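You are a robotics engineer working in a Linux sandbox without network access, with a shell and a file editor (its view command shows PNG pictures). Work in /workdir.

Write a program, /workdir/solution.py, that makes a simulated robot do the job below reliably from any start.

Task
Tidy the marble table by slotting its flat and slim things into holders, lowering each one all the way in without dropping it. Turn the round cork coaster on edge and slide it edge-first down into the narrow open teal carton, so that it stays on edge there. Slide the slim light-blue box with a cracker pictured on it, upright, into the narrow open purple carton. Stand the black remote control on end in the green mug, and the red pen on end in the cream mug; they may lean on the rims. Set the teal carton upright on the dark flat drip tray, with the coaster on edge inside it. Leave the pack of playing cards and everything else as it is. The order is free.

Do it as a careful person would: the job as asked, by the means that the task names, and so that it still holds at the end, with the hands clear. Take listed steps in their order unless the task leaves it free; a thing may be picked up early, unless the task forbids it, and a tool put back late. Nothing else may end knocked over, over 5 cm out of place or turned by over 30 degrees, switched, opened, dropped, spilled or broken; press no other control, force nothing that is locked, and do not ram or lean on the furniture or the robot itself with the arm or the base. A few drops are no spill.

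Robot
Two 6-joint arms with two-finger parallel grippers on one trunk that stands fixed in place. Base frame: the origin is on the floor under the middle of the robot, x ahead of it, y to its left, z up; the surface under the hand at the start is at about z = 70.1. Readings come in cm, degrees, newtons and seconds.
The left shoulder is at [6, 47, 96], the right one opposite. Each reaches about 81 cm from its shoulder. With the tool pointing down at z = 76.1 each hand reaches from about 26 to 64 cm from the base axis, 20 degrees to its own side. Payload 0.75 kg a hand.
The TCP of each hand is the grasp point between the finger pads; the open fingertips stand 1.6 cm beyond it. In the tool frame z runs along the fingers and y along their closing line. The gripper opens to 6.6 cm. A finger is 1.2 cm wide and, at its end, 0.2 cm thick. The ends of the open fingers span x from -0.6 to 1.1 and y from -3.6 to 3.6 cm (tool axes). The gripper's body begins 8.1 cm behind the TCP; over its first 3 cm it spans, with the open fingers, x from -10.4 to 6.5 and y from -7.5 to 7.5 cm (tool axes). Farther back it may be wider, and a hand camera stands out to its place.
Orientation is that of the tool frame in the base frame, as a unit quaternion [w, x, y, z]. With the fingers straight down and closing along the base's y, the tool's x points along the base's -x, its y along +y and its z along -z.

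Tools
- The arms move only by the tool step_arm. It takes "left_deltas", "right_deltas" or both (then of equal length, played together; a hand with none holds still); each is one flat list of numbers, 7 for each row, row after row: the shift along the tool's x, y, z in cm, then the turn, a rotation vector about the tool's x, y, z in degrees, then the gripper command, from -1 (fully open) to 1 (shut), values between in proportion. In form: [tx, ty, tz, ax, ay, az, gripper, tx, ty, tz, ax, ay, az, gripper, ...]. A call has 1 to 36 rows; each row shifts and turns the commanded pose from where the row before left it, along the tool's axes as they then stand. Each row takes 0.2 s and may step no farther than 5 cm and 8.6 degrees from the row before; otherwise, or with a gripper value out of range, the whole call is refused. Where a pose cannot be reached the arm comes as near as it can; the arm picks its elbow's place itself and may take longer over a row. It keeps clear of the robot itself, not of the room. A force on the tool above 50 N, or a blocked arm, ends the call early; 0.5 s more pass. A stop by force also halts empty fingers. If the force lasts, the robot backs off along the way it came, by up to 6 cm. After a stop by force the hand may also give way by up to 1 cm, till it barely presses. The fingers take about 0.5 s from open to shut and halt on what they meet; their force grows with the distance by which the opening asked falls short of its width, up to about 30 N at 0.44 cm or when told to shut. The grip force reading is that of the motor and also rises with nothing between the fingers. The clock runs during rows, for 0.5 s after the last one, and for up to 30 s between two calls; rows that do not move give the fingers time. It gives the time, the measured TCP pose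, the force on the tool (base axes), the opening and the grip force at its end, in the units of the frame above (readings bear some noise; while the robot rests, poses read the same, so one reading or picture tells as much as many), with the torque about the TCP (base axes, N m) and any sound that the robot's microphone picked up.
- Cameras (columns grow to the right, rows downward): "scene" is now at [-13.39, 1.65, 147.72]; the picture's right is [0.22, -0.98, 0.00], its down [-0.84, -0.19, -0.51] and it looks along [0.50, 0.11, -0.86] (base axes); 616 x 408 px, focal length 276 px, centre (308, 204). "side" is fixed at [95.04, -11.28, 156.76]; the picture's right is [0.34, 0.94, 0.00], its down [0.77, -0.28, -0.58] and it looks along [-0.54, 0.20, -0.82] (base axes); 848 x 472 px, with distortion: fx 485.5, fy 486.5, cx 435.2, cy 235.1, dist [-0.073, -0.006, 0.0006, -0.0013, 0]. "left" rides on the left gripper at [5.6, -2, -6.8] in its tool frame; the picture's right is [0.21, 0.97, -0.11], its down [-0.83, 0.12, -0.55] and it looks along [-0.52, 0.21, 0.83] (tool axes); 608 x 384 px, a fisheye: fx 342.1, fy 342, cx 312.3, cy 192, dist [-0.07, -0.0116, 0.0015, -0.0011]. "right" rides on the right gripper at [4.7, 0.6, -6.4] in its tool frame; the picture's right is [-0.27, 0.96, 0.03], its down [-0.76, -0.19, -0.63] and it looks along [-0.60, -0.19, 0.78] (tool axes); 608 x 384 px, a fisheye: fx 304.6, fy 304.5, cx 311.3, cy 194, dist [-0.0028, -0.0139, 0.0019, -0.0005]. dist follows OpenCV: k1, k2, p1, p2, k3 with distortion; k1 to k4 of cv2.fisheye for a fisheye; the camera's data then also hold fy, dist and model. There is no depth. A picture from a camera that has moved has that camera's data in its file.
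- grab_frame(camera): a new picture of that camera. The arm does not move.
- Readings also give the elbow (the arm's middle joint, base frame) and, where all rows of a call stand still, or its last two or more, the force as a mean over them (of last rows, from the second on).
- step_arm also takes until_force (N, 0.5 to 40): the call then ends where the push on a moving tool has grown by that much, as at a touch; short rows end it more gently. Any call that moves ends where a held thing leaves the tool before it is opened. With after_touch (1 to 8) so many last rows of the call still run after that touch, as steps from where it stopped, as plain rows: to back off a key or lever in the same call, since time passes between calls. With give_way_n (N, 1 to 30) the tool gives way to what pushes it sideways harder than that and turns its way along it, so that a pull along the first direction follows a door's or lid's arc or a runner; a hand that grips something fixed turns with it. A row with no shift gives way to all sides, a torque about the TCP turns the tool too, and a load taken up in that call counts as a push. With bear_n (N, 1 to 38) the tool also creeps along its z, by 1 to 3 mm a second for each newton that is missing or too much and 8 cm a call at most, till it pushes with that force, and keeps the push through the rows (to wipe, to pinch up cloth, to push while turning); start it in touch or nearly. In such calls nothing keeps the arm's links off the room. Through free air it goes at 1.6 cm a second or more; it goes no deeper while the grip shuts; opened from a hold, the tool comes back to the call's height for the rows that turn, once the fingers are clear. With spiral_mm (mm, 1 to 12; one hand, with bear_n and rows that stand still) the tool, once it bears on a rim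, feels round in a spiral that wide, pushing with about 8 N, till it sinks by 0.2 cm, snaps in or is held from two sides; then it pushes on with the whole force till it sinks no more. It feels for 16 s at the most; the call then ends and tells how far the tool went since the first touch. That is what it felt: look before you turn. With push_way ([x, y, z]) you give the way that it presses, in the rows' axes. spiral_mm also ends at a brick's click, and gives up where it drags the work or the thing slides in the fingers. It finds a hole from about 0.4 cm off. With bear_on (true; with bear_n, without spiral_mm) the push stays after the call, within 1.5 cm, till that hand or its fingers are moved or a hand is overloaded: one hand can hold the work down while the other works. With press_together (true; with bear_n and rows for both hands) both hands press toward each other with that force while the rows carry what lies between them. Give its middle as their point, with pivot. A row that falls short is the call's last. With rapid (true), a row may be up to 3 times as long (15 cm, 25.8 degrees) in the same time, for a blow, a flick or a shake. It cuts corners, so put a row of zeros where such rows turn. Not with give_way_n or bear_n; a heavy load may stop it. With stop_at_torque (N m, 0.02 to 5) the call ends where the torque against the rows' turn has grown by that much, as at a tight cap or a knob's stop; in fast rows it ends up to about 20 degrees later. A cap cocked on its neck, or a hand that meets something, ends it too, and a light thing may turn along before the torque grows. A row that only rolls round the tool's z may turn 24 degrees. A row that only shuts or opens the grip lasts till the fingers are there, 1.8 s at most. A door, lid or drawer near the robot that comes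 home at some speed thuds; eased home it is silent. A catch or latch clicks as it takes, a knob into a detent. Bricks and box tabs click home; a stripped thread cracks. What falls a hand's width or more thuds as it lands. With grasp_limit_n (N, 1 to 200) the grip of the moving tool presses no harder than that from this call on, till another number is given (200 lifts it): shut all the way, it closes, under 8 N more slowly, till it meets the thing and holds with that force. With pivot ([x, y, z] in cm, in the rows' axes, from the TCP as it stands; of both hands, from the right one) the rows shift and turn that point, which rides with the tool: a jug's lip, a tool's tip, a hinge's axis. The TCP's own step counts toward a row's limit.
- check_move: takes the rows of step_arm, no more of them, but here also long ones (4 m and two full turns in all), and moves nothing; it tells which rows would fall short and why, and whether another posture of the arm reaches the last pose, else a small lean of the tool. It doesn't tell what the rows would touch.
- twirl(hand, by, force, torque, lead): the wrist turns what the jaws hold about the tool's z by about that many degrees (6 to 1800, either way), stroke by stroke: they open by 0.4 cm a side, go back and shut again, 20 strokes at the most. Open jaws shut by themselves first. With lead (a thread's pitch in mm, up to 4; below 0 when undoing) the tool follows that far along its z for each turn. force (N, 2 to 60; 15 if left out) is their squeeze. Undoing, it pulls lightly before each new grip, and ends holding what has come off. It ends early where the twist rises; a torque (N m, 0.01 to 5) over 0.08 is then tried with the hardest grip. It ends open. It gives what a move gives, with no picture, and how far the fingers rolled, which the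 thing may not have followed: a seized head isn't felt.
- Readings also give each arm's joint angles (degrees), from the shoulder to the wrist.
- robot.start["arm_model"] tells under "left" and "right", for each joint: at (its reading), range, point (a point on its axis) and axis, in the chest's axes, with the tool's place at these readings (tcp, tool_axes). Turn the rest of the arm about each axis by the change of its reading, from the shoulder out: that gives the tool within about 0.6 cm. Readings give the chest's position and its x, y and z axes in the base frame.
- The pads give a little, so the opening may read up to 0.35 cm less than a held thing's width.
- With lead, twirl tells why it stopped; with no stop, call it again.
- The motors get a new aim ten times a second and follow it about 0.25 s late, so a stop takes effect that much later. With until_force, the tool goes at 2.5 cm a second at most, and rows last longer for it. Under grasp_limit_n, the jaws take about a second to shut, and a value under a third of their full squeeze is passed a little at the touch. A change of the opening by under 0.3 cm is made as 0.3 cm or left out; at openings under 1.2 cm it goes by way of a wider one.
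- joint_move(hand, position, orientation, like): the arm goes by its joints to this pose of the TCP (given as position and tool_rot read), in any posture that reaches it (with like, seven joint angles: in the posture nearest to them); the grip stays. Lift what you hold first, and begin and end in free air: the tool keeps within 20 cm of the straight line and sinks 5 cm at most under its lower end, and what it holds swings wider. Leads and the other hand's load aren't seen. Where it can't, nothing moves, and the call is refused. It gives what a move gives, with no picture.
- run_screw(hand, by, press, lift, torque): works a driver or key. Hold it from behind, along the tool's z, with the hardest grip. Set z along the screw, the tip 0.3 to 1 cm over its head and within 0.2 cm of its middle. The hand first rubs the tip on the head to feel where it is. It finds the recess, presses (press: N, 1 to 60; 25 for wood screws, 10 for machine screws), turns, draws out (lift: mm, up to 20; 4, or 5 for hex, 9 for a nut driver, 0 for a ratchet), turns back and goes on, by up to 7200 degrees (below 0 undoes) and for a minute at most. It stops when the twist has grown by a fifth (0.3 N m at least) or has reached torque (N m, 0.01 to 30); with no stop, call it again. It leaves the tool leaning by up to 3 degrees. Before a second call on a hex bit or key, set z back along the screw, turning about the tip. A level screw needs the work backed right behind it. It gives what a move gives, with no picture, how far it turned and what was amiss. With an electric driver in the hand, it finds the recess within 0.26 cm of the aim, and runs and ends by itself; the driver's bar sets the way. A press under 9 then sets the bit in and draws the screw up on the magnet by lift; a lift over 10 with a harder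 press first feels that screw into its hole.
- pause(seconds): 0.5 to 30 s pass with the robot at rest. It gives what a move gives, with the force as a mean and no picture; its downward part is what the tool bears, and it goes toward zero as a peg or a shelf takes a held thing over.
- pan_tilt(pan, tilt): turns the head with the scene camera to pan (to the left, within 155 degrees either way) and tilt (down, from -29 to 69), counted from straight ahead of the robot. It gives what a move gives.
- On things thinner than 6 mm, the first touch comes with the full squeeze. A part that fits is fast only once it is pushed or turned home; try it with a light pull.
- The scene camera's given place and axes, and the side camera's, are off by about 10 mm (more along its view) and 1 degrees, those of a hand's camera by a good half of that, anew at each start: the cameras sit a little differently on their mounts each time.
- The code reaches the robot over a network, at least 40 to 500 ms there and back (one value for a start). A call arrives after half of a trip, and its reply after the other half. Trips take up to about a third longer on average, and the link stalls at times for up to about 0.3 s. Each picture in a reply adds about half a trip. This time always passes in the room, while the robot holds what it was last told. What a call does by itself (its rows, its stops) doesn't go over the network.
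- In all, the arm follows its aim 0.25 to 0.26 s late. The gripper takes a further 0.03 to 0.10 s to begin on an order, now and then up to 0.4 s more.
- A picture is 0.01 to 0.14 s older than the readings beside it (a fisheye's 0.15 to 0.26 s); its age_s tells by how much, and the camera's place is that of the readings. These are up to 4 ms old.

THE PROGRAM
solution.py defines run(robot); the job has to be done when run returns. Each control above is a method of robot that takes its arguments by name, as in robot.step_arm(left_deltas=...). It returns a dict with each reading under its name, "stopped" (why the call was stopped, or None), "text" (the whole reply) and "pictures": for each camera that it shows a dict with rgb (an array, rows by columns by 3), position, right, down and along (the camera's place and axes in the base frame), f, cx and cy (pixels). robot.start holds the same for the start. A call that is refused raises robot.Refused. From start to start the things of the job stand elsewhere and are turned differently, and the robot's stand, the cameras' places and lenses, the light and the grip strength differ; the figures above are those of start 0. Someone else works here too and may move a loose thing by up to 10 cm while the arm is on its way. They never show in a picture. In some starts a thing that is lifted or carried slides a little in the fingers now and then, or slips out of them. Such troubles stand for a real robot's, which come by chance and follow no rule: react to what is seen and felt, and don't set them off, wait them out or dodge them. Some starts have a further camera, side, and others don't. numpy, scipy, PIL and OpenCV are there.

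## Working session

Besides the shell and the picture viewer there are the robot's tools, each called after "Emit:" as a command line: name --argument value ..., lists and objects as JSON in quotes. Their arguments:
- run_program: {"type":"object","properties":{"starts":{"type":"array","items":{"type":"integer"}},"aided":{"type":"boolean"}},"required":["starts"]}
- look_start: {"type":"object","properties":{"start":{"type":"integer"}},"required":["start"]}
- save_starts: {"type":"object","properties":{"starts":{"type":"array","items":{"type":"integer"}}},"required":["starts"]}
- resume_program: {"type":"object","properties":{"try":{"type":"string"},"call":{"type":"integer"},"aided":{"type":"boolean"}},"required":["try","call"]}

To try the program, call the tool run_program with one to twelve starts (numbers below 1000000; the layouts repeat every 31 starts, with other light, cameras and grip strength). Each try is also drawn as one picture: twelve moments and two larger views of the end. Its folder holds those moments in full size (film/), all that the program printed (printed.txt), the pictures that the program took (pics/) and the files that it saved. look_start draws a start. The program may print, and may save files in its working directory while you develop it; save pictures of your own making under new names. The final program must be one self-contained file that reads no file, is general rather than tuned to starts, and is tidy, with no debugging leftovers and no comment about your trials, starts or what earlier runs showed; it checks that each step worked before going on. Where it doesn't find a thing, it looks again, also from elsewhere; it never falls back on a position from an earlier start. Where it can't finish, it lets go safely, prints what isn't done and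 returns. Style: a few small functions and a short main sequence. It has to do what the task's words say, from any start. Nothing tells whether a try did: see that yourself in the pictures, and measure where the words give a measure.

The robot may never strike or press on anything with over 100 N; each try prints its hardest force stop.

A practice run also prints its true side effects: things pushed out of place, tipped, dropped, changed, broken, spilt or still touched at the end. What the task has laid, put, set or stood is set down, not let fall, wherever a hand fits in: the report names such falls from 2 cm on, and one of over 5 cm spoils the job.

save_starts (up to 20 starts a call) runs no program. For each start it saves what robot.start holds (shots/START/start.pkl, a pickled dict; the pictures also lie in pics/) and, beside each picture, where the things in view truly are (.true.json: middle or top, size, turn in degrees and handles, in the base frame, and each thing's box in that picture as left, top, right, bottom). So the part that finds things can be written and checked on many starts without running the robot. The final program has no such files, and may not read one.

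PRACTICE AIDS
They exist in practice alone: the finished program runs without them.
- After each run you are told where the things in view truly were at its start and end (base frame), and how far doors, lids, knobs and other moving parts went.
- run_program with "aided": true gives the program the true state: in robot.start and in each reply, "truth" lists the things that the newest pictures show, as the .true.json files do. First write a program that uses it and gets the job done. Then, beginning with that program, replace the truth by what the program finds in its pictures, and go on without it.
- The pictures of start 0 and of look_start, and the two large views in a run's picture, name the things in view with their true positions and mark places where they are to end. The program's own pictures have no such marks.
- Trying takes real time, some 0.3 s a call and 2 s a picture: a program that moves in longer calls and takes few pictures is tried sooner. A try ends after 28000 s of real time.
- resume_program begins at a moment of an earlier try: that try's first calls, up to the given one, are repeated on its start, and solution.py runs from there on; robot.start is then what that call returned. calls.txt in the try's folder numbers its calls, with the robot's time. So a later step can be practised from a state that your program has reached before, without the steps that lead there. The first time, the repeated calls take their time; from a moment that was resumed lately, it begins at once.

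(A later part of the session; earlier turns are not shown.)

```bash
cd /workdir && ls -la . src dev runs && wc -l src/* && cat src/a_geometry.py src/b_shapes.py
```

```text
.:
total 44
drwxr-xr-x  9 agent agent 4096 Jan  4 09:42 .
drwxr-xr-x 22 root  root  4096 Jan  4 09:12 ..
drwxr-xr-x  2 agent agent 4096 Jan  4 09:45 dev
drwxr-xr-x  2 agent agent 4096 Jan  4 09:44 out
drwxr-xr-x  2 agent agent 4096 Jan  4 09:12 pics
drwxr-xr-x  9 agent agent 4096 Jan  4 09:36 runs
drwxr-xr-x 42 agent agent 4096 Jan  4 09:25 shots
-rw-r--r--  1 agent agent 4771 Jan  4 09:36 solution.py
drwxr-xr-x  2 agent agent 4096 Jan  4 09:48 src
drwxr-xr-x  3 agent agent 4096 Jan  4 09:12 start0

dev:
total 72
drwxr-xr-x 2 agent agent 4096 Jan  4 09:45 .
drwxr-xr-x 9 agent agent 4096 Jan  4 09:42 ..
-rw-r--r-- 1 agent agent 1773 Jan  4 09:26 cam.py
-rw-r--r-- 1 agent agent  661 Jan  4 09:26 e1.py
-rw-r--r-- 1 agent agent 1251 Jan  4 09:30 e2.py
-rw-r--r-- 1 agent agent 1609 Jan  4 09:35 e3.py
-rw-r--r-- 1 agent agent 1533 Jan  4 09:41 e4.py
-rw-r--r-- 1 agent agent  727 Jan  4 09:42 e5.py
-rw-r--r-- 1 agent agent 2484 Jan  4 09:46 e6.py
-rw-r--r-- 1 agent agent 2438 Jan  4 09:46 e7.py
-rw-r--r-- 1 agent agent 1649 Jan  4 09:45 e8.py
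-rw-r--r-- 1 agent agent 2193 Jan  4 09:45 e9.py
-rw-r--r-- 1 agent agent 1634 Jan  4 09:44 lib.py
-rw-r--r-- 1 agent agent  741 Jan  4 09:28 mont.py
-rw-r--r-- 1 agent agent 1219 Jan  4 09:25 plan.py
-rw-r--r-- 1 agent agent  622 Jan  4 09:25 summ.py
-rw-r--r-- 1 agent agent 1250 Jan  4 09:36 x1.py
-rw-r--r-- 1 agent agent 3521 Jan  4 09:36 xlib.py

runs:
total 36
drwxr-xr-x 9 agent agent 4096 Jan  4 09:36 .
drwxr-xr-x 9 agent agent 4096 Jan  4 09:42 ..
drwxr-xr-x 4 agent agent 4096 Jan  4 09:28 003_start0
drwxr-xr-x 4 agent agent 4096 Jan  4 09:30 004_start0
drwxr-xr-x 4 agent agent 4096 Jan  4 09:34 005_start0
drwxr-xr-x 4 agent agent 4096 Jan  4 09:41 006_start0
drwxr-xr-x 4 agent agent 4096 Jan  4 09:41 006_start1
drwxr-xr-x 4 agent agent 4096 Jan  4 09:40 006_start22
drwxr-xr-x 4 agent agent 4096 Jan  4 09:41 006_start8

src:
total 48
drwxr-xr-x 2 agent agent  4096 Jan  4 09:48 .
drwxr-xr-x 9 agent agent  4096 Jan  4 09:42 ..
-rw-r--r-- 1 agent agent  4242 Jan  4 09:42 a_geometry.py
-rw-r--r-- 1 agent agent  6702 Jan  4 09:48 b_shapes.py
-rw-r--r-- 1 agent agent  7488 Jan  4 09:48 c_view.py
-rw-r--r-- 1 agent agent 15646 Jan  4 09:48 d_world.py
  114 src/a_geometry.py
  143 src/b_shapes.py
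  145 src/c_view.py
  322 src/d_world.py
  724 total
"""Tidy the marble table: slot the coaster, cracker box, remote and pen into their holders.

Lengths are in cm, angles in degrees, poses are 4x4 matrices in the base frame.
"""
from itertools import product

import cv2
import numpy as np
from numpy.linalg import inv, norm
from scipy.spatial import ConvexHull
from scipy.spatial.transform import Rotation

X, Y, Z = 0, 1, 2


# ---------------------------------------------------------------- poses and kinematics

def turn(axis, angle):
    """Rotation about one axis; an array of angles gives a stack of them."""
    a = np.radians(np.asarray(angle, float))
    pose = np.tile(np.eye(4), a.shape + (1, 1))
    i, j = (axis + 1) % 3, (axis + 2) % 3
    pose[..., i, i] = pose[..., j, j] = np.cos(a)
    pose[..., j, i], pose[..., i, j] = np.sin(a), -np.sin(a)
    return pose


def shift(x=0.0, y=0.0, z=0.0):
    """Translation; arrays give a stack of them."""
    pose = np.tile(np.eye(4), np.broadcast(x, y, z).shape + (1, 1))
    pose[..., X, 3], pose[..., Y, 3], pose[..., Z, 3] = x, y, z
    return pose


def nudge(step):
    """The pose for a shift and a rotation vector (six numbers)."""
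    pose = np.eye(4)
    pose[:3, :3], pose[:3, 3] = cv2.Rodrigues(np.radians(step[3:6]))[0], step[:3]
    return pose


def step_between(first, second):
    """The six numbers that lead from one pose to another, in the axes of the first."""
    step = inv(first) @ second
    return np.r_[step[:3, 3], Rotation.from_matrix(step[:3, :3]).as_rotvec(degrees=True)]


def place(pose, points):
    """Points as seen from outside a pose (or from outside each of a stack of poses)."""
    return points @ np.swapaxes(pose[..., :3, :3], -1, -2) + pose[..., None, :3, 3]


def unit(vectors):
    return vectors / (norm(vectors, axis=-1, keepdims=True) + 1e-9)


def wrap(angle):
    return (angle + 180) % 360 - 180


SHOULDER = {"left": np.array([6.0, 47.0, 96.0]), "right": np.array([6.0, -47.0, 96.0])}
UPPER_ARM, ELBOW_OFFSET, FOREARM, HAND = 30.0, 6.0, 30.0, 20.0
JOINT_MIN = np.array([-120.0, -60.0, 30.0, -170.0, 8.0, -170.0])
JOINT_MAX = np.array([120.0, 68.0, 165.0, 170.0, 122.0, 170.0])


def links(side, q):
    """Poses of the elbow, the wrist and the tool for joint angles q."""
    q = np.moveaxis(np.asarray(q), -1, 0)
    elbow = (shift(*SHOULDER[side]) @ turn(Z, q[0]) @ turn(Y, q[1])
             @ shift(ELBOW_OFFSET, 0, UPPER_ARM) @ turn(Y, q[2]))
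    wrist = elbow @ shift(z=FOREARM) @ turn(Z, q[3]) @ turn(Y, q[4])
    return elbow, wrist, wrist @ turn(Z, q[5]) @ shift(z=HAND)


def tool_pose(side, q):
    return links(side, q)[2]


def joints_for(side, pose):
    """Joint angles (elbow up, wrist bent forward) for tool poses; NaN beyond reach."""
    w = pose[..., :3, 3] - HAND * pose[..., :3, Z] - SHOULDER[side]
    span, upper = norm(w, axis=-1), np.hypot(UPPER_ARM, ELBOW_OFFSET)
    waist = np.degrees(np.arctan2(w[..., Y], w[..., X]))
    slope = np.arccos(w[..., Z] / span)
    with np.errstate(invalid="ignore"):
        rise = np.arccos((upper**2 + span**2 - FOREARM**2) / (2 * upper * span))
        drop = np.arccos((FOREARM**2 + span**2 - upper**2) / (2 * FOREARM * span))
        shoulder = np.degrees(slope - rise - np.arctan2(ELBOW_OFFSET, UPPER_ARM))
        pitch = np.degrees(slope + drop)
        m = turn(Y, -pitch) @ turn(Z, -waist) @ pose
        wrist = np.degrees([np.arctan2(m[..., Y, Z], m[..., X, Z]),
                            np.arccos(np.clip(m[..., Z, Z], -1, 1)),
                            np.arctan2(m[..., Z, Y], -m[..., Z, X])])
    return np.stack([waist, shoulder, pitch - shoulder, *wrist], axis=-1)


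def joint_room(q):
    """Degrees left to the nearest joint limit; negative where the posture cannot be taken."""
    return np.nan_to_num(np.minimum(q - JOINT_MIN, JOINT_MAX - q).min(-1), nan=-99.0)


def read_joints(reply, side):
    """The six joint angles of a reply, counted the same way round for both arms."""
    q = np.array(reply[f"{side}_joint angles"])[[0, 1, 3, 4, 5, 6]]
    return q * [-1, 1, 1, -1, 1, -1] if side == "left" else q


def read_pose(reply, side):
    pose = shift(*reply[f"{side}_position"])
    pose[:3, :3] = Rotation.from_quat(np.roll(reply[f"{side}_tool_rot"], -1)).as_matrix()
    return pose


# ---------------------------------------------------------------- shapes

# Hue (from, to), saturation (from, to) and brightness (from, to) against the grey marble.
COLOURS = {
    "red": (-32, 22, 0.20, 9, 0.15, 9),
    "purple": (32, 85, 0.14, 9, 0.08, 9),
    "light blue": (95, 130, 0.18, 0.66, 0.25, 9),
    "navy": (118, 152, 0.42, 9, 0.08, 9),
    "slate": (125, 200, 0.09, 0.50, -1, 0.62),
    "teal": (166, 202, 0.30, 9, 0.15, 9),
    "green": (204, 245, 0.20, 9, 0.08, 9),
    "cork": (-75, -36, 0.32, 9, 0.20, 9),
    "cream": (-88, -35, 0.08, 0.36, 0.35, 9),
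    "card": (-88, -25, 0.08, 0.34, 0.08, 9),
    "black": (-200, 200, -1, 0.16, -1, 0.58),
}
COLOUR_INDEX = {None: -1, **{name: i for i, name in enumerate(COLOURS)}}


class Shape:
    """A convex body. paint is its colour, or a function of a point and its face's normal;
    rough is how far the real outline may lie off this one."""

    def __init__(self, corners, paint=None, rough=0.08, halo=0.0):
        hull = ConvexHull(corners)
        self.rough = rough
        self.corners = hull.points[hull.vertices]
        self.planes = np.unique(hull.equations.round(4), axis=0)
        self.middle = (self.corners.min(0) + self.corners.max(0)) / 2
        self.size = np.ptp(self.corners, axis=0)
        self.paint = paint if callable(paint) else lambda point, normal: paint
        self.sample_faces(hull, halo)
        self.sample_edges(hull)

    def sample_faces(self, hull, halo, count=400):
        """Spread points over the faces, and a halo of points round a flat body."""
        random = np.random.default_rng(0)
        facets = hull.points[hull.simplices]
        area = norm(np.cross(facets[:, 1] - facets[:, 0], facets[:, 2] - facets[:, 0]), axis=1)
        chosen = np.searchsorted(area.cumsum() / area.sum(), (np.arange(count) + 0.5) / count)
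        self.points = np.einsum("nk,nki->ni", random.dirichlet([1, 1, 1], count), facets[chosen])
        self.normals = hull.equations[chosen, :3]
        self.colours = np.array([COLOUR_INDEX[self.paint(*sample)]
                                 for sample in zip(self.points, self.normals)])
        waist = self.points[np.abs(self.normals[:, Z]) < 0.7] - self.middle
        waist = waist[::max(1, len(waist) // 40)] if halo else waist[:0]
        self.halo = self.middle + waist * (1 + 2 * halo / self.size) * [1, 1, 0]

    def sample_edges(self, hull, spacing=0.5):
        """Spread points along the border of each face, anticlockwise as seen from outside."""
        samples = []
        for facet, k in product(range(len(hull.simplices)), range(3)):
            own, other = hull.equations[[facet, hull.neighbors[facet, k]], :3]
            apex, start, end = hull.points[np.roll(hull.simplices[facet], -k)]
            if own @ other > 0.9999:
                continue
            way = unit(end - start) * np.sign(np.cross(end - start, apex - start) @ own)
            count = int(np.clip(round(norm(end - start) / spacing), 1, 30))
            for part in (np.arange(count) + 0.5) / count:
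                point = start + part * (end - start)
                colour, beyond = self.paint(point, own), self.paint(point, other)
                border = beyond not in (colour, None)
                samples.append((point, way, own, other, COLOUR_INDEX[colour], border))
        self.edges = [np.array(column) for column in zip(*samples)]

    def gap(self, points):
        """How far points lie outside the body (negative inside)."""
        return (points @ self.planes[:, :3].T + self.planes[:, 3]).max(-1)

    def hit(self, eye, rays):
        """Distance at which each ray from the eye enters the body (inf if it misses)."""
        slope = rays @ self.planes[:, :3].T + 1e-9
        crossing = -(self.planes[:, :3] @ eye + self.planes[:, 3]) / slope
        enter = np.where(slope < 0, crossing, 0).max(-1)
        return np.where(enter < np.where(slope > 0, crossing, np.inf).min(-1), enter, np.inf)


def block(xs, ys, zs):
    return np.array(list(product(xs, ys, zs)), float)


def slab(length, width, zs, radius=0.0):
    """Corners of a centred rectangle with rounded corners at each of the heights zs."""
    angles = np.radians(np.arange(0, 360, 15) + 7.5)
    ring = np.c_[np.cos(angles), np.sin(angles)]
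    ring = radius * 1.006 * ring + np.sign(ring) * (np.array([length, width]) / 2 - radius)
    return np.array([(x, y, z) for z in zs for x, y in ring])


def carton(colour):
    def paint(point, normal):
        if abs(normal[Z]) > 0.9:
            return "card" if normal[Z] > 0 else None
        label = abs(normal[X]) > 0.7 and normal[Z] < 0.05
        return None if label or point[Z] < 0.3 else colour
    return Shape(np.r_[slab(13.0, 5.85, [0, 4.4]), slab(12.4, 5.25, [7.5])], paint, rough=0.14)


def mug(colour):
    def paint(point, normal):
        return "cream" if normal[Z] > 0.9 else colour
    return Shape(slab(7.75, 7.75, [0.3, 9.45], 3.87), paint)


def pen():
    def paint(point, normal):
        return "red" if point[X] < 2 else "black"
    return Shape(place(shift(z=0.5) @ turn(Y, 90), slab(1, 1, [-6.3, 5.4], 0.5)), paint, halo=0.8)


def finger(sign):
    """The tapering end of a finger, measured from its pad."""
    sections = np.r_[block([-0.22, 0.76], [0, 0.15], [1.6]), block([-1.79, 1.97], [0.4], [-3]),
                     block([-2.3, 1.69], [2.12], [-3])]
    return Shape(sections * [1, sign, 1], rough=0.01,
                 paint=lambda point, normal: "black" if point[Z] > -1.5 else None)


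SHAPES = {
    "coaster": Shape(slab(9.55, 9.55, [0, 0.6], 4.77), "cork"),
    "green mug": mug("green"),
    "cracker box": Shape(slab(6.7, 3.82, [0, 12.5]), "light blue"),
    "blue mug with cards": Shape(np.r_[slab(7.8, 7.8, [0, 9.5], 3.9),
                                       block([-6.2, 3.2], [-3.3, 3.3], [9.5, 11.4])],
                                 "navy", rough=0.5),
    "purple carton": carton("purple"),
    "teal carton": carton("teal"),
    "cream mug": mug("cream"),
    "remote": Shape(slab(17.5, 4.5, [0.3, 1.4], 1.4), "black", rough=0.12, halo=1.2),
    "pen": pen(),
    "tray": Shape(np.r_[slab(24.8, 15.3, [0.5, 1.5], 3), slab(16.4, 17.6, [0.5, 1.3])],
                  "slate", rough=0.35, halo=1.5),
}
FINGERS = {sign: finger(sign) for sign in (-1, 1)}
KNUCKLES = {sign: Shape(block([-2.6, 3.0], [0.5 * sign, 2.8 * sign], [-3.0, -7.3]))
            for sign in (-1, 1)}
PALM = [Shape(block([-3.2, 3.2], [-7.5, 7.5], [-7.3, -9.7])),
        Shape(block([-3.2, 3.2], [-3.2, 3.2], [-9.7, -22.5])),
        Shape(block([-10.6, -3.2], [-2.4, 2.4], [-9.0, -13.6]))]
ARM = Shape(block([-3, 3], [-3.5, 3.5], [-2, 31]))
PLATFORM = Shape(block([-22, 18], [-60, 60], [75.2, 83.4]))
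```

```bash
cd /workdir && cat src/c_view.py src/d_world.py
```

```text
# ---------------------------------------------------------------- pictures

def ramp(value, low, high, softness):
    """1 between low and high, falling off softly to 0 outside."""
    return np.clip(0.5 + np.minimum(value - low, high - value) / softness, 0, 1)


def surroundings(light):
    """The brightness of the background, with dark things closed over."""
    small = cv2.resize(light, None, fx=0.125, fy=0.125, interpolation=cv2.INTER_AREA)
    closed = cv2.morphologyEx(small, cv2.MORPH_CLOSE, np.ones((11, 11), np.uint8))
    return cv2.resize(cv2.GaussianBlur(closed, (0, 0), 1), light.shape[::-1])


def stated_pose(picture):
    pose = shift(*picture["position"])
    axes = np.array([picture["right"], picture["down"], picture["along"]]).T
    pose[:3, :3] = Rotation.from_matrix(axes).as_matrix()
    return pose


class View:
    """One picture: its lens, its stated pose and how much each pixel has of each colour."""

    def __init__(self, camera, picture):
        self.camera = camera
        self.focal = np.array([picture["f"], picture.get("fy", picture["f"])])
        self.centre = np.array([picture["cx"], picture["cy"]]) - 0.5
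        self.fisheye = np.r_[1, picture["dist"]][::-1] if camera in SHOULDER else None
        self.stated = stated_pose(picture)
        rgb = cv2.GaussianBlur(picture["rgb"].astype(np.float32), (0, 0), 0.8)
        self.size = np.array(rgb.shape[1::-1])
        self.rays = self.coarse_rays()
        self.blind = np.where(self.rays[..., Z] < np.cos(np.radians(56)), 0, np.inf)
        rgb /= self.marble(rgb[::2, ::2])
        self.log = np.log(rgb + 0.08)
        a, b = self.log[..., 0] - self.log[..., 1], self.log[..., 2] - self.log[..., 1]
        hue, saturation, light = np.degrees(np.arctan2(b, a)), np.hypot(a, b), rgb.mean(2)
        light /= np.clip(surroundings(light), 0.85, 1.7)
        self.colours = np.stack([
            ramp(np.abs(wrap(hue - (h0 + h1) / 2)), -99, (h1 - h0) / 2, 8)
            * ramp(saturation, s0, s1, 0.06) * ramp(light, l0, l1, 0.12)
            for h0, h1, s0, s1, l0, l1 in COLOURS.values()], axis=-1)

    def project(self, points):
        """Pixels of points given in the camera's axes."""
        radius = np.hypot(points[..., X], points[..., Y]) + 1e-9
        bent = self.bend(np.minimum(np.arctan2(radius, points[..., Z]), 1.4))
        return points[..., :2] * (bent / radius)[..., None] * self.focal + self.centre

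    def bend(self, angle):
        if self.fisheye is None:
            return np.tan(angle)
        return angle * np.polyval(self.fisheye, angle**2)

    def coarse_rays(self):
        """Lines of sight of every second pixel, in the camera's axes."""
        grid = np.stack(np.meshgrid(*(np.arange(0, n, 2) for n in self.size)), axis=-1)
        flat = (grid - self.centre) / self.focal
        angles = np.linspace(0, 1.4, 200)
        angle = np.interp(norm(flat, axis=-1), self.bend(angles), angles)[..., None]
        return np.concatenate([unit(flat) * np.sin(angle), np.cos(angle)], -1).astype(np.float32)

    def marble(self, rgb):
        """The colour of the table top: the commonest bright, greyish one below the horizon."""
        light = rgb.mean(2)
        greyish = (np.ptp(rgb, axis=2) < 0.5 * light) & (light > 55) & (light < 200)
        rays = self.rays @ self.stated[:3, :3].T
        reach = (self.stated[Z, 3] - TABLE_HEIGHT) / np.maximum(-rays[..., Z], 1e-3)
        ahead = self.stated[X, 3] + reach * rays[..., X]
        on_table = greyish & (ahead > 20) & (ahead < 80)
        return np.median(rgb[on_table if on_table.sum() > 500 else light >= np.median(light)], 0)

    def pixels(self, points):
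        """Row and column of points in the camera's axes, and whether they are in the picture."""
        uv = np.rint(self.project(points)).astype(int)
        inside = ((uv >= 2) & (uv < self.size - 2)).all(-1)
        uv = np.clip(uv, 0, self.size - 1)
        return uv[..., 1], uv[..., 0], inside


def depth_map(view, shape, pose):
    """Distance to a body along every second pixel's line of sight; pose is in the camera's axes."""
    middle = place(pose, shape.middle)[0]
    cone = 1 - (0.55 * norm(shape.size) / norm(middle))**2
    near = view.rays @ unit(middle) > (np.sqrt(cone) if cone > 0 else -1)
    depth, back = np.full(near.shape, np.inf, np.float32), inv(pose)
    depth[near] = shape.hit(back[:3, 3], view.rays[near] @ back[:3, :3].T)
    return depth


def likeness(view, shape, poses, cover):
    """For poses in the camera's axes: the share of the body that shows its colours less the share
    that does not, the share in view, and the area that faces the camera.

    cover is the depth of whatever may hide the body."""
    painted = (shape.colours >= 0) & (shape.colours != COLOUR_INDEX["card"])
    points, colours = place(poses, shape.points[painted]), shape.colours[painted]
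    distance = norm(points, axis=-1)
    normals = shape.normals[painted] @ np.swapaxes(poses[..., :3, :3], -1, -2)
    area = np.maximum(-(normals * points).sum(-1), 0) / distance**3
    row, column, inside = view.pixels(points)
    share = area / (area.sum(-1, keepdims=True) + 1e-9)
    share *= inside & (cover[row // 2, column // 2] > distance - 0.4)
    match = (share * (2 * view.colours[row, column, colours] - 1)).sum(-1)
    if len(shape.halo):
        halo = place(poses, shape.halo)
        row, column, inside = view.pixels(halo)
        bare = inside & np.isinf(cover[row // 2, column // 2])
        match -= (bare * view.colours[row, column, shape.main_colour]).mean(-1)
    return match, share.sum(-1), (area * distance**2).sum(-1)


def find_edges(view, shape, pose, cover, reach):
    """Look for the body's outline within reach pixels of where the pose puts it.

    Gives the points of the body, the pixels found for them, the normals there and weights."""
    points, ways, own, other, colours, border = shape.edges
    sight = points - inv(pose)[:3, 3]
    seen = place(pose, points)
    row, column, inside = view.pixels(seen)
    use = (((own * sight).sum(1) < 0) & (border | ((other * sight).sum(1) > 0)) & (colours >= 0)
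           & inside & (cover[row // 2, column // 2] > norm(seen, axis=1) - 0.4))
    if use.sum() < 4:
        return None
    pixels = view.project(seen[use])
    along = unit(view.project(place(pose, points[use] + 0.02 * ways[use])) - pixels)
    normals = along[:, ::-1] * [-1, 1]
    steps = np.arange(-reach - 5, reach + 6)
    lines = (pixels[:, None] + steps[:, None] * normals[:, None]).astype(np.float32)
    log = cv2.remap(view.log, lines, None, cv2.INTER_LINEAR, borderMode=cv2.BORDER_REPLICATE)
    column, row = np.moveaxis(np.clip(np.rint(lines).astype(int), 0, view.size - 1), -1, 0)
    colour = view.colours[row, column, colours[use, None]]
    contrast = norm(np.gradient(log, axis=1), axis=-1)
    ending = cv2.filter2D(colour, -1, np.array([[1, 1, 1, 0.5, 0, -0.5, -1, -1, -1]]) / 3.5)
    merit = np.clip(ending, 0, 1) * contrast / (contrast + 0.03)
    merit *= (contrast >= np.roll(contrast, 1, 1)) & (contrast >= np.roll(contrast, -1, 1))
    best = (merit * np.exp(-0.5 * (steps / reach)**2))[:, 5:-5].argmax(1) + 5
    each = np.arange(len(best))
    before, peak, after = (contrast[each, best + k] for k in (-1, 0, 1))
    offset = steps[best] + np.clip((after - before) / (4 * peak - 2 * before - 2 * after + 1e-9), -1, 1)
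    weight = merit[each, best]
    return points[use], pixels + offset[:, None] * normals, normals, weight * (weight > 0.15)


# ---------------------------------------------------------------- what is where

TABLE_HEIGHT = 70.5
CARTON_HEIGHT = 7.5
GRIP_PLANE = turn(X, 90)
UNPLACED = np.array([4, 4, 0.03, 0.2, 0.2, 25])
UNSEATED = np.array([4, 4, 0.4, 0.5, 0.5, 25])
IN_GRIP = np.array([0.3, 0.3, 0.08, 1.0, 1.0, 3.0])
SIZE_SPREAD = {"coaster": 0.03, "cracker box": 0.03, "purple carton": 0.03, "teal carton": 0.03,
               "tray": 0.04}


class Belief:
    """A Gaussian estimate of named groups of numbers."""

    def __init__(self, spreads):
        ends = np.cumsum([len(spread) for spread in spreads.values()])
        self.slots = {name: np.arange(end - len(spreads[name]), end)
                      for name, end in zip(spreads, ends)}
        self.mean = np.zeros(ends[-1])
        self.cov = np.diag(np.concatenate(list(spreads.values()))**2)

    def loosen(self, name, spread):
        self.cov[self.slots[name], self.slots[name]] += np.square(spread)

    def fade(self, name, spread, keep=0.0):
        """Forget a group, or all but a share of it."""
        slot = self.slots[name]
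        self.mean[slot] *= keep
        self.cov[slot] *= keep
        self.cov[:, slot] *= keep
        self.loosen(name, np.multiply(spread, np.sqrt(1 - keep**2)))


class Fit:
    """The belief as it would be after matching one body's outline in a picture.

    pose_of gives the body's pose in the camera's axes for a state; the search begins at start."""

    def __init__(self, belief, groups, pose_of, view, shape, cover, start, reach=8):
        self.mean, self.cov, self.pose = belief.mean, belief.cov, start
        self.support = self.surprise = self.match = self.share = self.area = 0.0
        slots = np.concatenate([belief.slots[group] for group in groups])
        for span in (reach, (reach + 2) // 2, max(3, reach // 4)):
            edges = find_edges(view, shape, self.pose, cover, span)
            if edges is None or np.count_nonzero(edges[3]) < 4:
                self.support = 0.0
                return
            self.settle(belief, slots, pose_of, view, shape, edges, span)
        self.match, self.share, self.area = likeness(view, shape, self.pose, cover)

    def settle(self, belief, slots, pose_of, view, shape, edges, span):
        """An iterated Kalman update in which stray edges lose their weight."""
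        points, pixels, normals, weights = edges

        def misses(poses):
            return ((pixels - view.project(place(poses, points))) * normals).sum(-1)

        noise = np.hypot(0.7, shape.rough * view.focal[0] / norm(place(self.pose, points), axis=1))
        miss, identity = misses(self.pose), np.eye(len(self.mean))
        here = misses(pose_of(self.mean))
        varied = np.array([pose_of(self.mean + 1e-3 * identity[slot]) for slot in slots])
        slope = np.zeros((len(points), len(self.mean)))
        slope[:, slots] = (here - misses(varied)).T / 1e-3
        for width in np.linspace(span, span / 4, 3):
            trust = weights / noise**2 / (1 + miss**2 / (noise**2 + width**2))**2
            trust *= min(1.0, 14 / weights.sum())
            gain = inv(identity + (slope.T * trust) @ slope @ belief.cov)
            pull = gain @ (slope.T * trust) @ (here + slope @ (self.mean - belief.mean))
            self.mean = belief.mean + belief.cov @ pull
            self.pose = pose_of(self.mean)
            miss = here = misses(self.pose)
        self.cov = (belief.cov @ gain + gain.T @ belief.cov) / 2
        self.surprise = pull @ belief.cov @ pull
        self.support = np.sum((weights > 0) & (np.abs(miss) < 1.7 * noise)) / (len(miss) + 6)

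    def holds(self, strictness=1.0):
        """Whether enough of the outline, and of the colour within it, was found."""
        colour = self.match / max(self.share, 0.05)
        return self.support + 0.4 * min(colour, 0.6) > 0.52 * strictness


def slid(poses, middle, moves):
    """Poses moved in their parent's x-y plane and turned about their middles."""
    centre = place(poses, middle)[..., 0, :]
    x, y, angle = np.moveaxis(moves, -1, 0)
    return (shift(centre[..., X] + x, centre[..., Y] + y) @ turn(Z, angle)
            @ shift(-centre[..., X], -centre[..., Y]) @ poses)


def best_match(view, shape, parent, seeds, cover):
    """Slide and turn the seed poses in the parent's plane until the colours agree best."""
    random = np.random.default_rng(0)
    for spread in (1.5, 0.9, 0.5, 0.25, 0.12, 0.0):
        rated = [likeness(view, shape, parent @ seeds[i:i + 400], cover)
                 for i in range(0, len(seeds), 400)]
        match, _, area = np.concatenate(rated, axis=1)
        best = seeds[np.argsort(-match * area)[:8]]
        moves = random.normal(size=(14, len(best), 3)) * [spread, spread, 12 * spread]
        seeds = np.r_[best, slid(best, shape.middle, moves).reshape(-1, 4, 4)]
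    return seeds[0]


class World:
    """Where the things are and how the arms and cameras are off, refined with every picture."""

    PLAY = [0.15, 0.2, 0.2, 0.35, 0.35, 0.4]

    def __init__(self, robot):
        self.robot, self.reply = robot, robot.start
        spreads = {"table": [1.0], "scene": [0.7, 0.7, 1.3, 0.7, 0.7, 0.7]}
        for side in SHOULDER:
            spreads[side] = [0.35, 0.35, 0.65, 0.35, 0.35, 0.35]
            spreads[side, "joints"] = [0.5, 0.6, 0.6, 2.5, 2.5, 2.5]
            spreads[side, "base"] = [0.6, 0.6, 0.6, 0.5, 0.5, 0.5]
            spreads[side, "play"] = self.PLAY
        for name in SHAPES:
            spreads[name], spreads[name, "size"] = UNPLACED, [SIZE_SPREAD.get(name, 0.012)]
        self.belief = Belief(spreads)
        self.mount = {side: inv(read_pose(self.reply, side))
                      @ stated_pose(self.reply["pictures"][side]) for side in SHOULDER}
        self.pictured_at = {side: read_joints(self.reply, side) for side in SHOULDER}
        self.known, self.held, self.seen, self.lost = {}, {}, set(), set()

    # Poses by the present estimate, or by the given state.

    def value(self, group, state=None):
        return (self.belief.mean if state is None else state)[self.belief.slots[group]]

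    def table(self, state=None):
        return TABLE_HEIGHT + self.value("table", state)[0]

    def arm_base(self, side, state=None):
        middle = shift(40, 0, TABLE_HEIGHT)
        return middle @ nudge(self.value((side, "base"), state)) @ inv(middle)

    def joint_error(self, side, state=None):
        return self.value((side, "joints"), state) + self.value((side, "play"), state)

    def tool(self, side, state=None, q=None):
        """Where the tool truly is at the joint readings q (the latest, if left out)."""
        q = read_joints(self.reply, side) if q is None else q
        return self.arm_base(side, state) @ tool_pose(side, q + self.joint_error(side, state))

    def joints(self, side, poses):
        """The joint readings at which the tool truly has these poses."""
        return joints_for(side, inv(self.arm_base(side)) @ poses) - self.joint_error(side)

    def lens(self, side, state=None):
        return self.mount[side] @ nudge(self.value(side, state))

    def camera(self, view, state=None):
        if view.camera in SHOULDER:
            return self.tool(view.camera, state) @ self.lens(view.camera, state)
        return view.stated @ nudge(self.value("scene", state))

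    def parent(self, name, state=None):
        """The frame in whose x-y plane a thing can slide: the table's or the finger pads'."""
        if name in self.held:
            return self.tool(self.held[name], state) @ GRIP_PLANE
        return shift(z=self.table(state))

    def pose(self, name, state=None):
        step, start = self.value(name, state), self.known[name]
        pose = nudge(step) @ start
        pose[:3, 3] = start[:3, 3] + step[:3]
        return self.parent(name, state) @ pose

    def size(self, name, state=None):
        return 1 + self.value((name, "size"), state)[0]

    def body(self, name, state=None):
        """The pose with the thing's size worked in."""
        return self.pose(name, state) @ np.diag([self.size(name, state)] * 3 + [1])

    def middle(self, name):
        return place(self.body(name), SHAPES[name].middle)[0]

    def put(self, name, pose, spread, side=None):
        """Note that a thing now has this pose, in the named hand or by itself."""
        self.held.pop(name, None)
        if side:
            self.held[name] = side
        self.known[name] = inv(self.parent(name)) @ pose
        self.belief.fade(name, spread)

    def robot_parts(self):
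        parts = [(PLATFORM, np.eye(4))]
        for side in SHOULDER:
            q, tool = read_joints(self.reply, side), self.tool(side)
            upper_arm = shift(*SHOULDER[side]) @ turn(Z, q[0]) @ turn(Y, q[1])
            parts += [(ARM, upper_arm), (ARM, links(side, q)[0]), (FOOT, shift(*SHOULDER[side]))]
            parts += [(shape, tool) for shape in PALM]
            parts += [(shapes[sign], tool @ shift(y=sign * self.reply[f"{side}_width"] / 2))
                      for shapes in (FINGERS, KNUCKLES) for sign in (-1, 1)]
        return parts

    # Taking in a picture.

    def look(self, camera):
        """Take a picture and update all that it shows; gives the names of the things seen."""
        view = View(camera, self.robot.grab_frame(camera=camera)["pictures"][camera])
        self.let_time_pass()
        if camera in SHOULDER and self.reply[f"{camera}_width"] > 6.4:
            self.find_fingers(view)
        back = inv(self.camera(view))
        robot = np.min([depth_map(view, shape, back @ pose)
                        for shape, pose in self.robot_parts()], axis=0)
        depths = {name: depth_map(view, SHAPES[name], back @ self.body(name))
                  for name in self.known if name not in self.lost}
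        depths["robot"] = np.minimum(cv2.erode(robot, np.ones((5, 5), np.uint8)), view.blind)
        seen = set()
        for name in SHAPES:
            cover = np.min([depth for other, depth in depths.items() if other != name], axis=0)
            if self.follow(name, view, cover) or self.search(name, view, cover):
                seen.add(name)
                depths[name] = depth_map(view, SHAPES[name], self.in_view(name, view))
            elif name in self.known:
                match, share, _ = likeness(view, SHAPES[name], self.in_view(name, view), cover)
                if share > 0.4 and match < -0.6 * share:
                    self.lost.add(name)
        self.lost -= seen
        self.seen |= seen
        return seen

    def let_time_pass(self):
        for side, before in self.pictured_at.items():
            self.pictured_at[side] = q = read_joints(self.reply, side)
            self.belief.fade((side, "play"), self.PLAY, np.exp(-np.sqrt(norm(q - before) / 30)))
        for name in self.known:
            self.belief.loosen(name, IN_GRIP * [1, 1, 0.2, 0.2, 0.2, 1] if name in self.held
                               else [0.03, 0.03, 0, 0, 0, 0.3])

    def in_view(self, name, view, state=None):
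        return inv(self.camera(view, state)) @ self.body(name, state)

    def fit(self, name, view, cover, start):
        groups = ["table", view.camera, name, (name, "size")]
        groups += product({view.camera, self.held.get(name)} & set(SHOULDER),
                          ("joints", "base", "play"))
        reach = 0.7 * view.focal[0] / norm(place(start, SHAPES[name].middle))
        return Fit(self.belief, groups, lambda state: self.in_view(name, view, state), view,
                   SHAPES[name], cover, start, int(np.clip(reach, 4, 18)))

    def accept(self, fit):
        self.belief.mean, self.belief.cov = fit.mean, fit.cov
        return True

    def find_fingers(self, view):
        """Tell how the camera sits on the hand from where it sees the open fingers."""
        side, clear = view.camera, np.full(view.blind.shape, np.inf)
        unsure = self.belief.cov.diagonal()[self.belief.slots[side][X]] > 0.05
        for sign, shape in FINGERS.items():
            def pose_of(state, y=sign * self.reply[f"{side}_width"] / 2):
                return inv(self.lens(side, state)) @ shift(y=y)
            fit = Fit(self.belief, [side], pose_of, view, shape, clear, pose_of(None),
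                      36 if unsure else 6)
            if fit.support > 0.5 and fit.surprise < 25:
                self.accept(fit)

    def follow(self, name, view, cover):
        """Match a thing where it is expected, if the picture allows to expect that closely."""
        if name not in self.known or self.unsure(view.camera):
            return False
        fit = self.fit(name, view, cover, self.in_view(name, view))
        return fit.holds() and fit.surprise < 25 and self.accept(fit)

    def unsure(self, camera):
        """Whether nothing has told yet which way this camera truly looks."""
        if camera not in SHOULDER:
            return False
        return self.belief.cov.diagonal()[self.belief.slots[camera, "joints"]].max() > 2.0**2

    def search(self, name, view, cover):
        """Look for a thing wherever the picture has its colour."""
        shape, size = SHAPES[name], np.diag([self.size(name)] * 3 + [1])
        parent = inv(self.camera(view)) @ self.parent(name)
        seeds = self.seeds(name, view, cover)
        if not len(seeds):
            return False
        found = best_match(view, shape, parent, seeds @ size, cover)
        match, share, _ = likeness(view, shape, parent @ found, cover)
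        if share < 0.4 or match < 0.15 * share:
            return False
        if name in self.known:
            fit = self.fit(name, view, cover, parent @ found)
            if fit.holds() and fit.surprise < 25:
                return self.accept(fit)
        before = dict(self.known), self.belief.mean.copy(), self.belief.cov.copy()
        self.known[name] = found @ inv(size)
        self.belief.fade(name, UNSEATED if name in self.held or found[Z, 3] > 5 else UNPLACED)
        fit = self.fit(name, view, cover, parent @ found)
        if fit.holds(1.15) and fit.share > 0.55 and fit.surprise < 25:
            return self.accept(fit)
        self.known, self.belief.mean, self.belief.cov = before
        return False

    def seeds(self, name, view, cover):
        """Poses in the parent's frame from which to begin a search."""
        shape = SHAPES[name]
        if name in self.held:
            moves = block(np.arange(-3, 3.1), np.arange(-3, 3.1), np.arange(-40, 41, 10))
            return slid(inv(self.parent(name)) @ self.pose(name), shape.middle, moves)
        eye = inv(self.parent(name)) @ self.camera(view)
        coloured = view.colours[::2, ::2, shape.main_colour] > 0.5
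        rays, seeds = view.rays[coloured] @ eye[:3, :3].T, []
        for rest in RESTS.get(name, [np.eye(4)]):
            middle = place(rest, shape.middle)[0]
            reach = (eye[Z, 3] - middle[Z]) / np.maximum(-rays[:, Z], 1e-3)
            spots = eye[:2, 3] + reach[:, None] * rays[:, :2]
            near = ((reach < cover[coloured] + 2) & (rays[:, Z] < -0.35) & (spots[:, X] > 15)
                    & (spots[:, X] < 76) & (np.abs(spots[:, Y]) < 90))
            if name in self.known and name not in self.lost:
                near &= norm(spots - self.middle(name)[:2], axis=1) < 16
            pitch = np.clip(shape.size[:2].min() / 2.5, 0.6, 4)
            spots = np.unique(np.rint(spots[near] / pitch), axis=0) * pitch - middle[:2]
            moves = [(x, y, angle) for x, y in spots[::1 + len(spots) // 80]
                     for angle in shape.headings]
            seeds += list(slid(rest, shape.middle, np.array(moves))) if moves else []
        return np.array(seeds)
```

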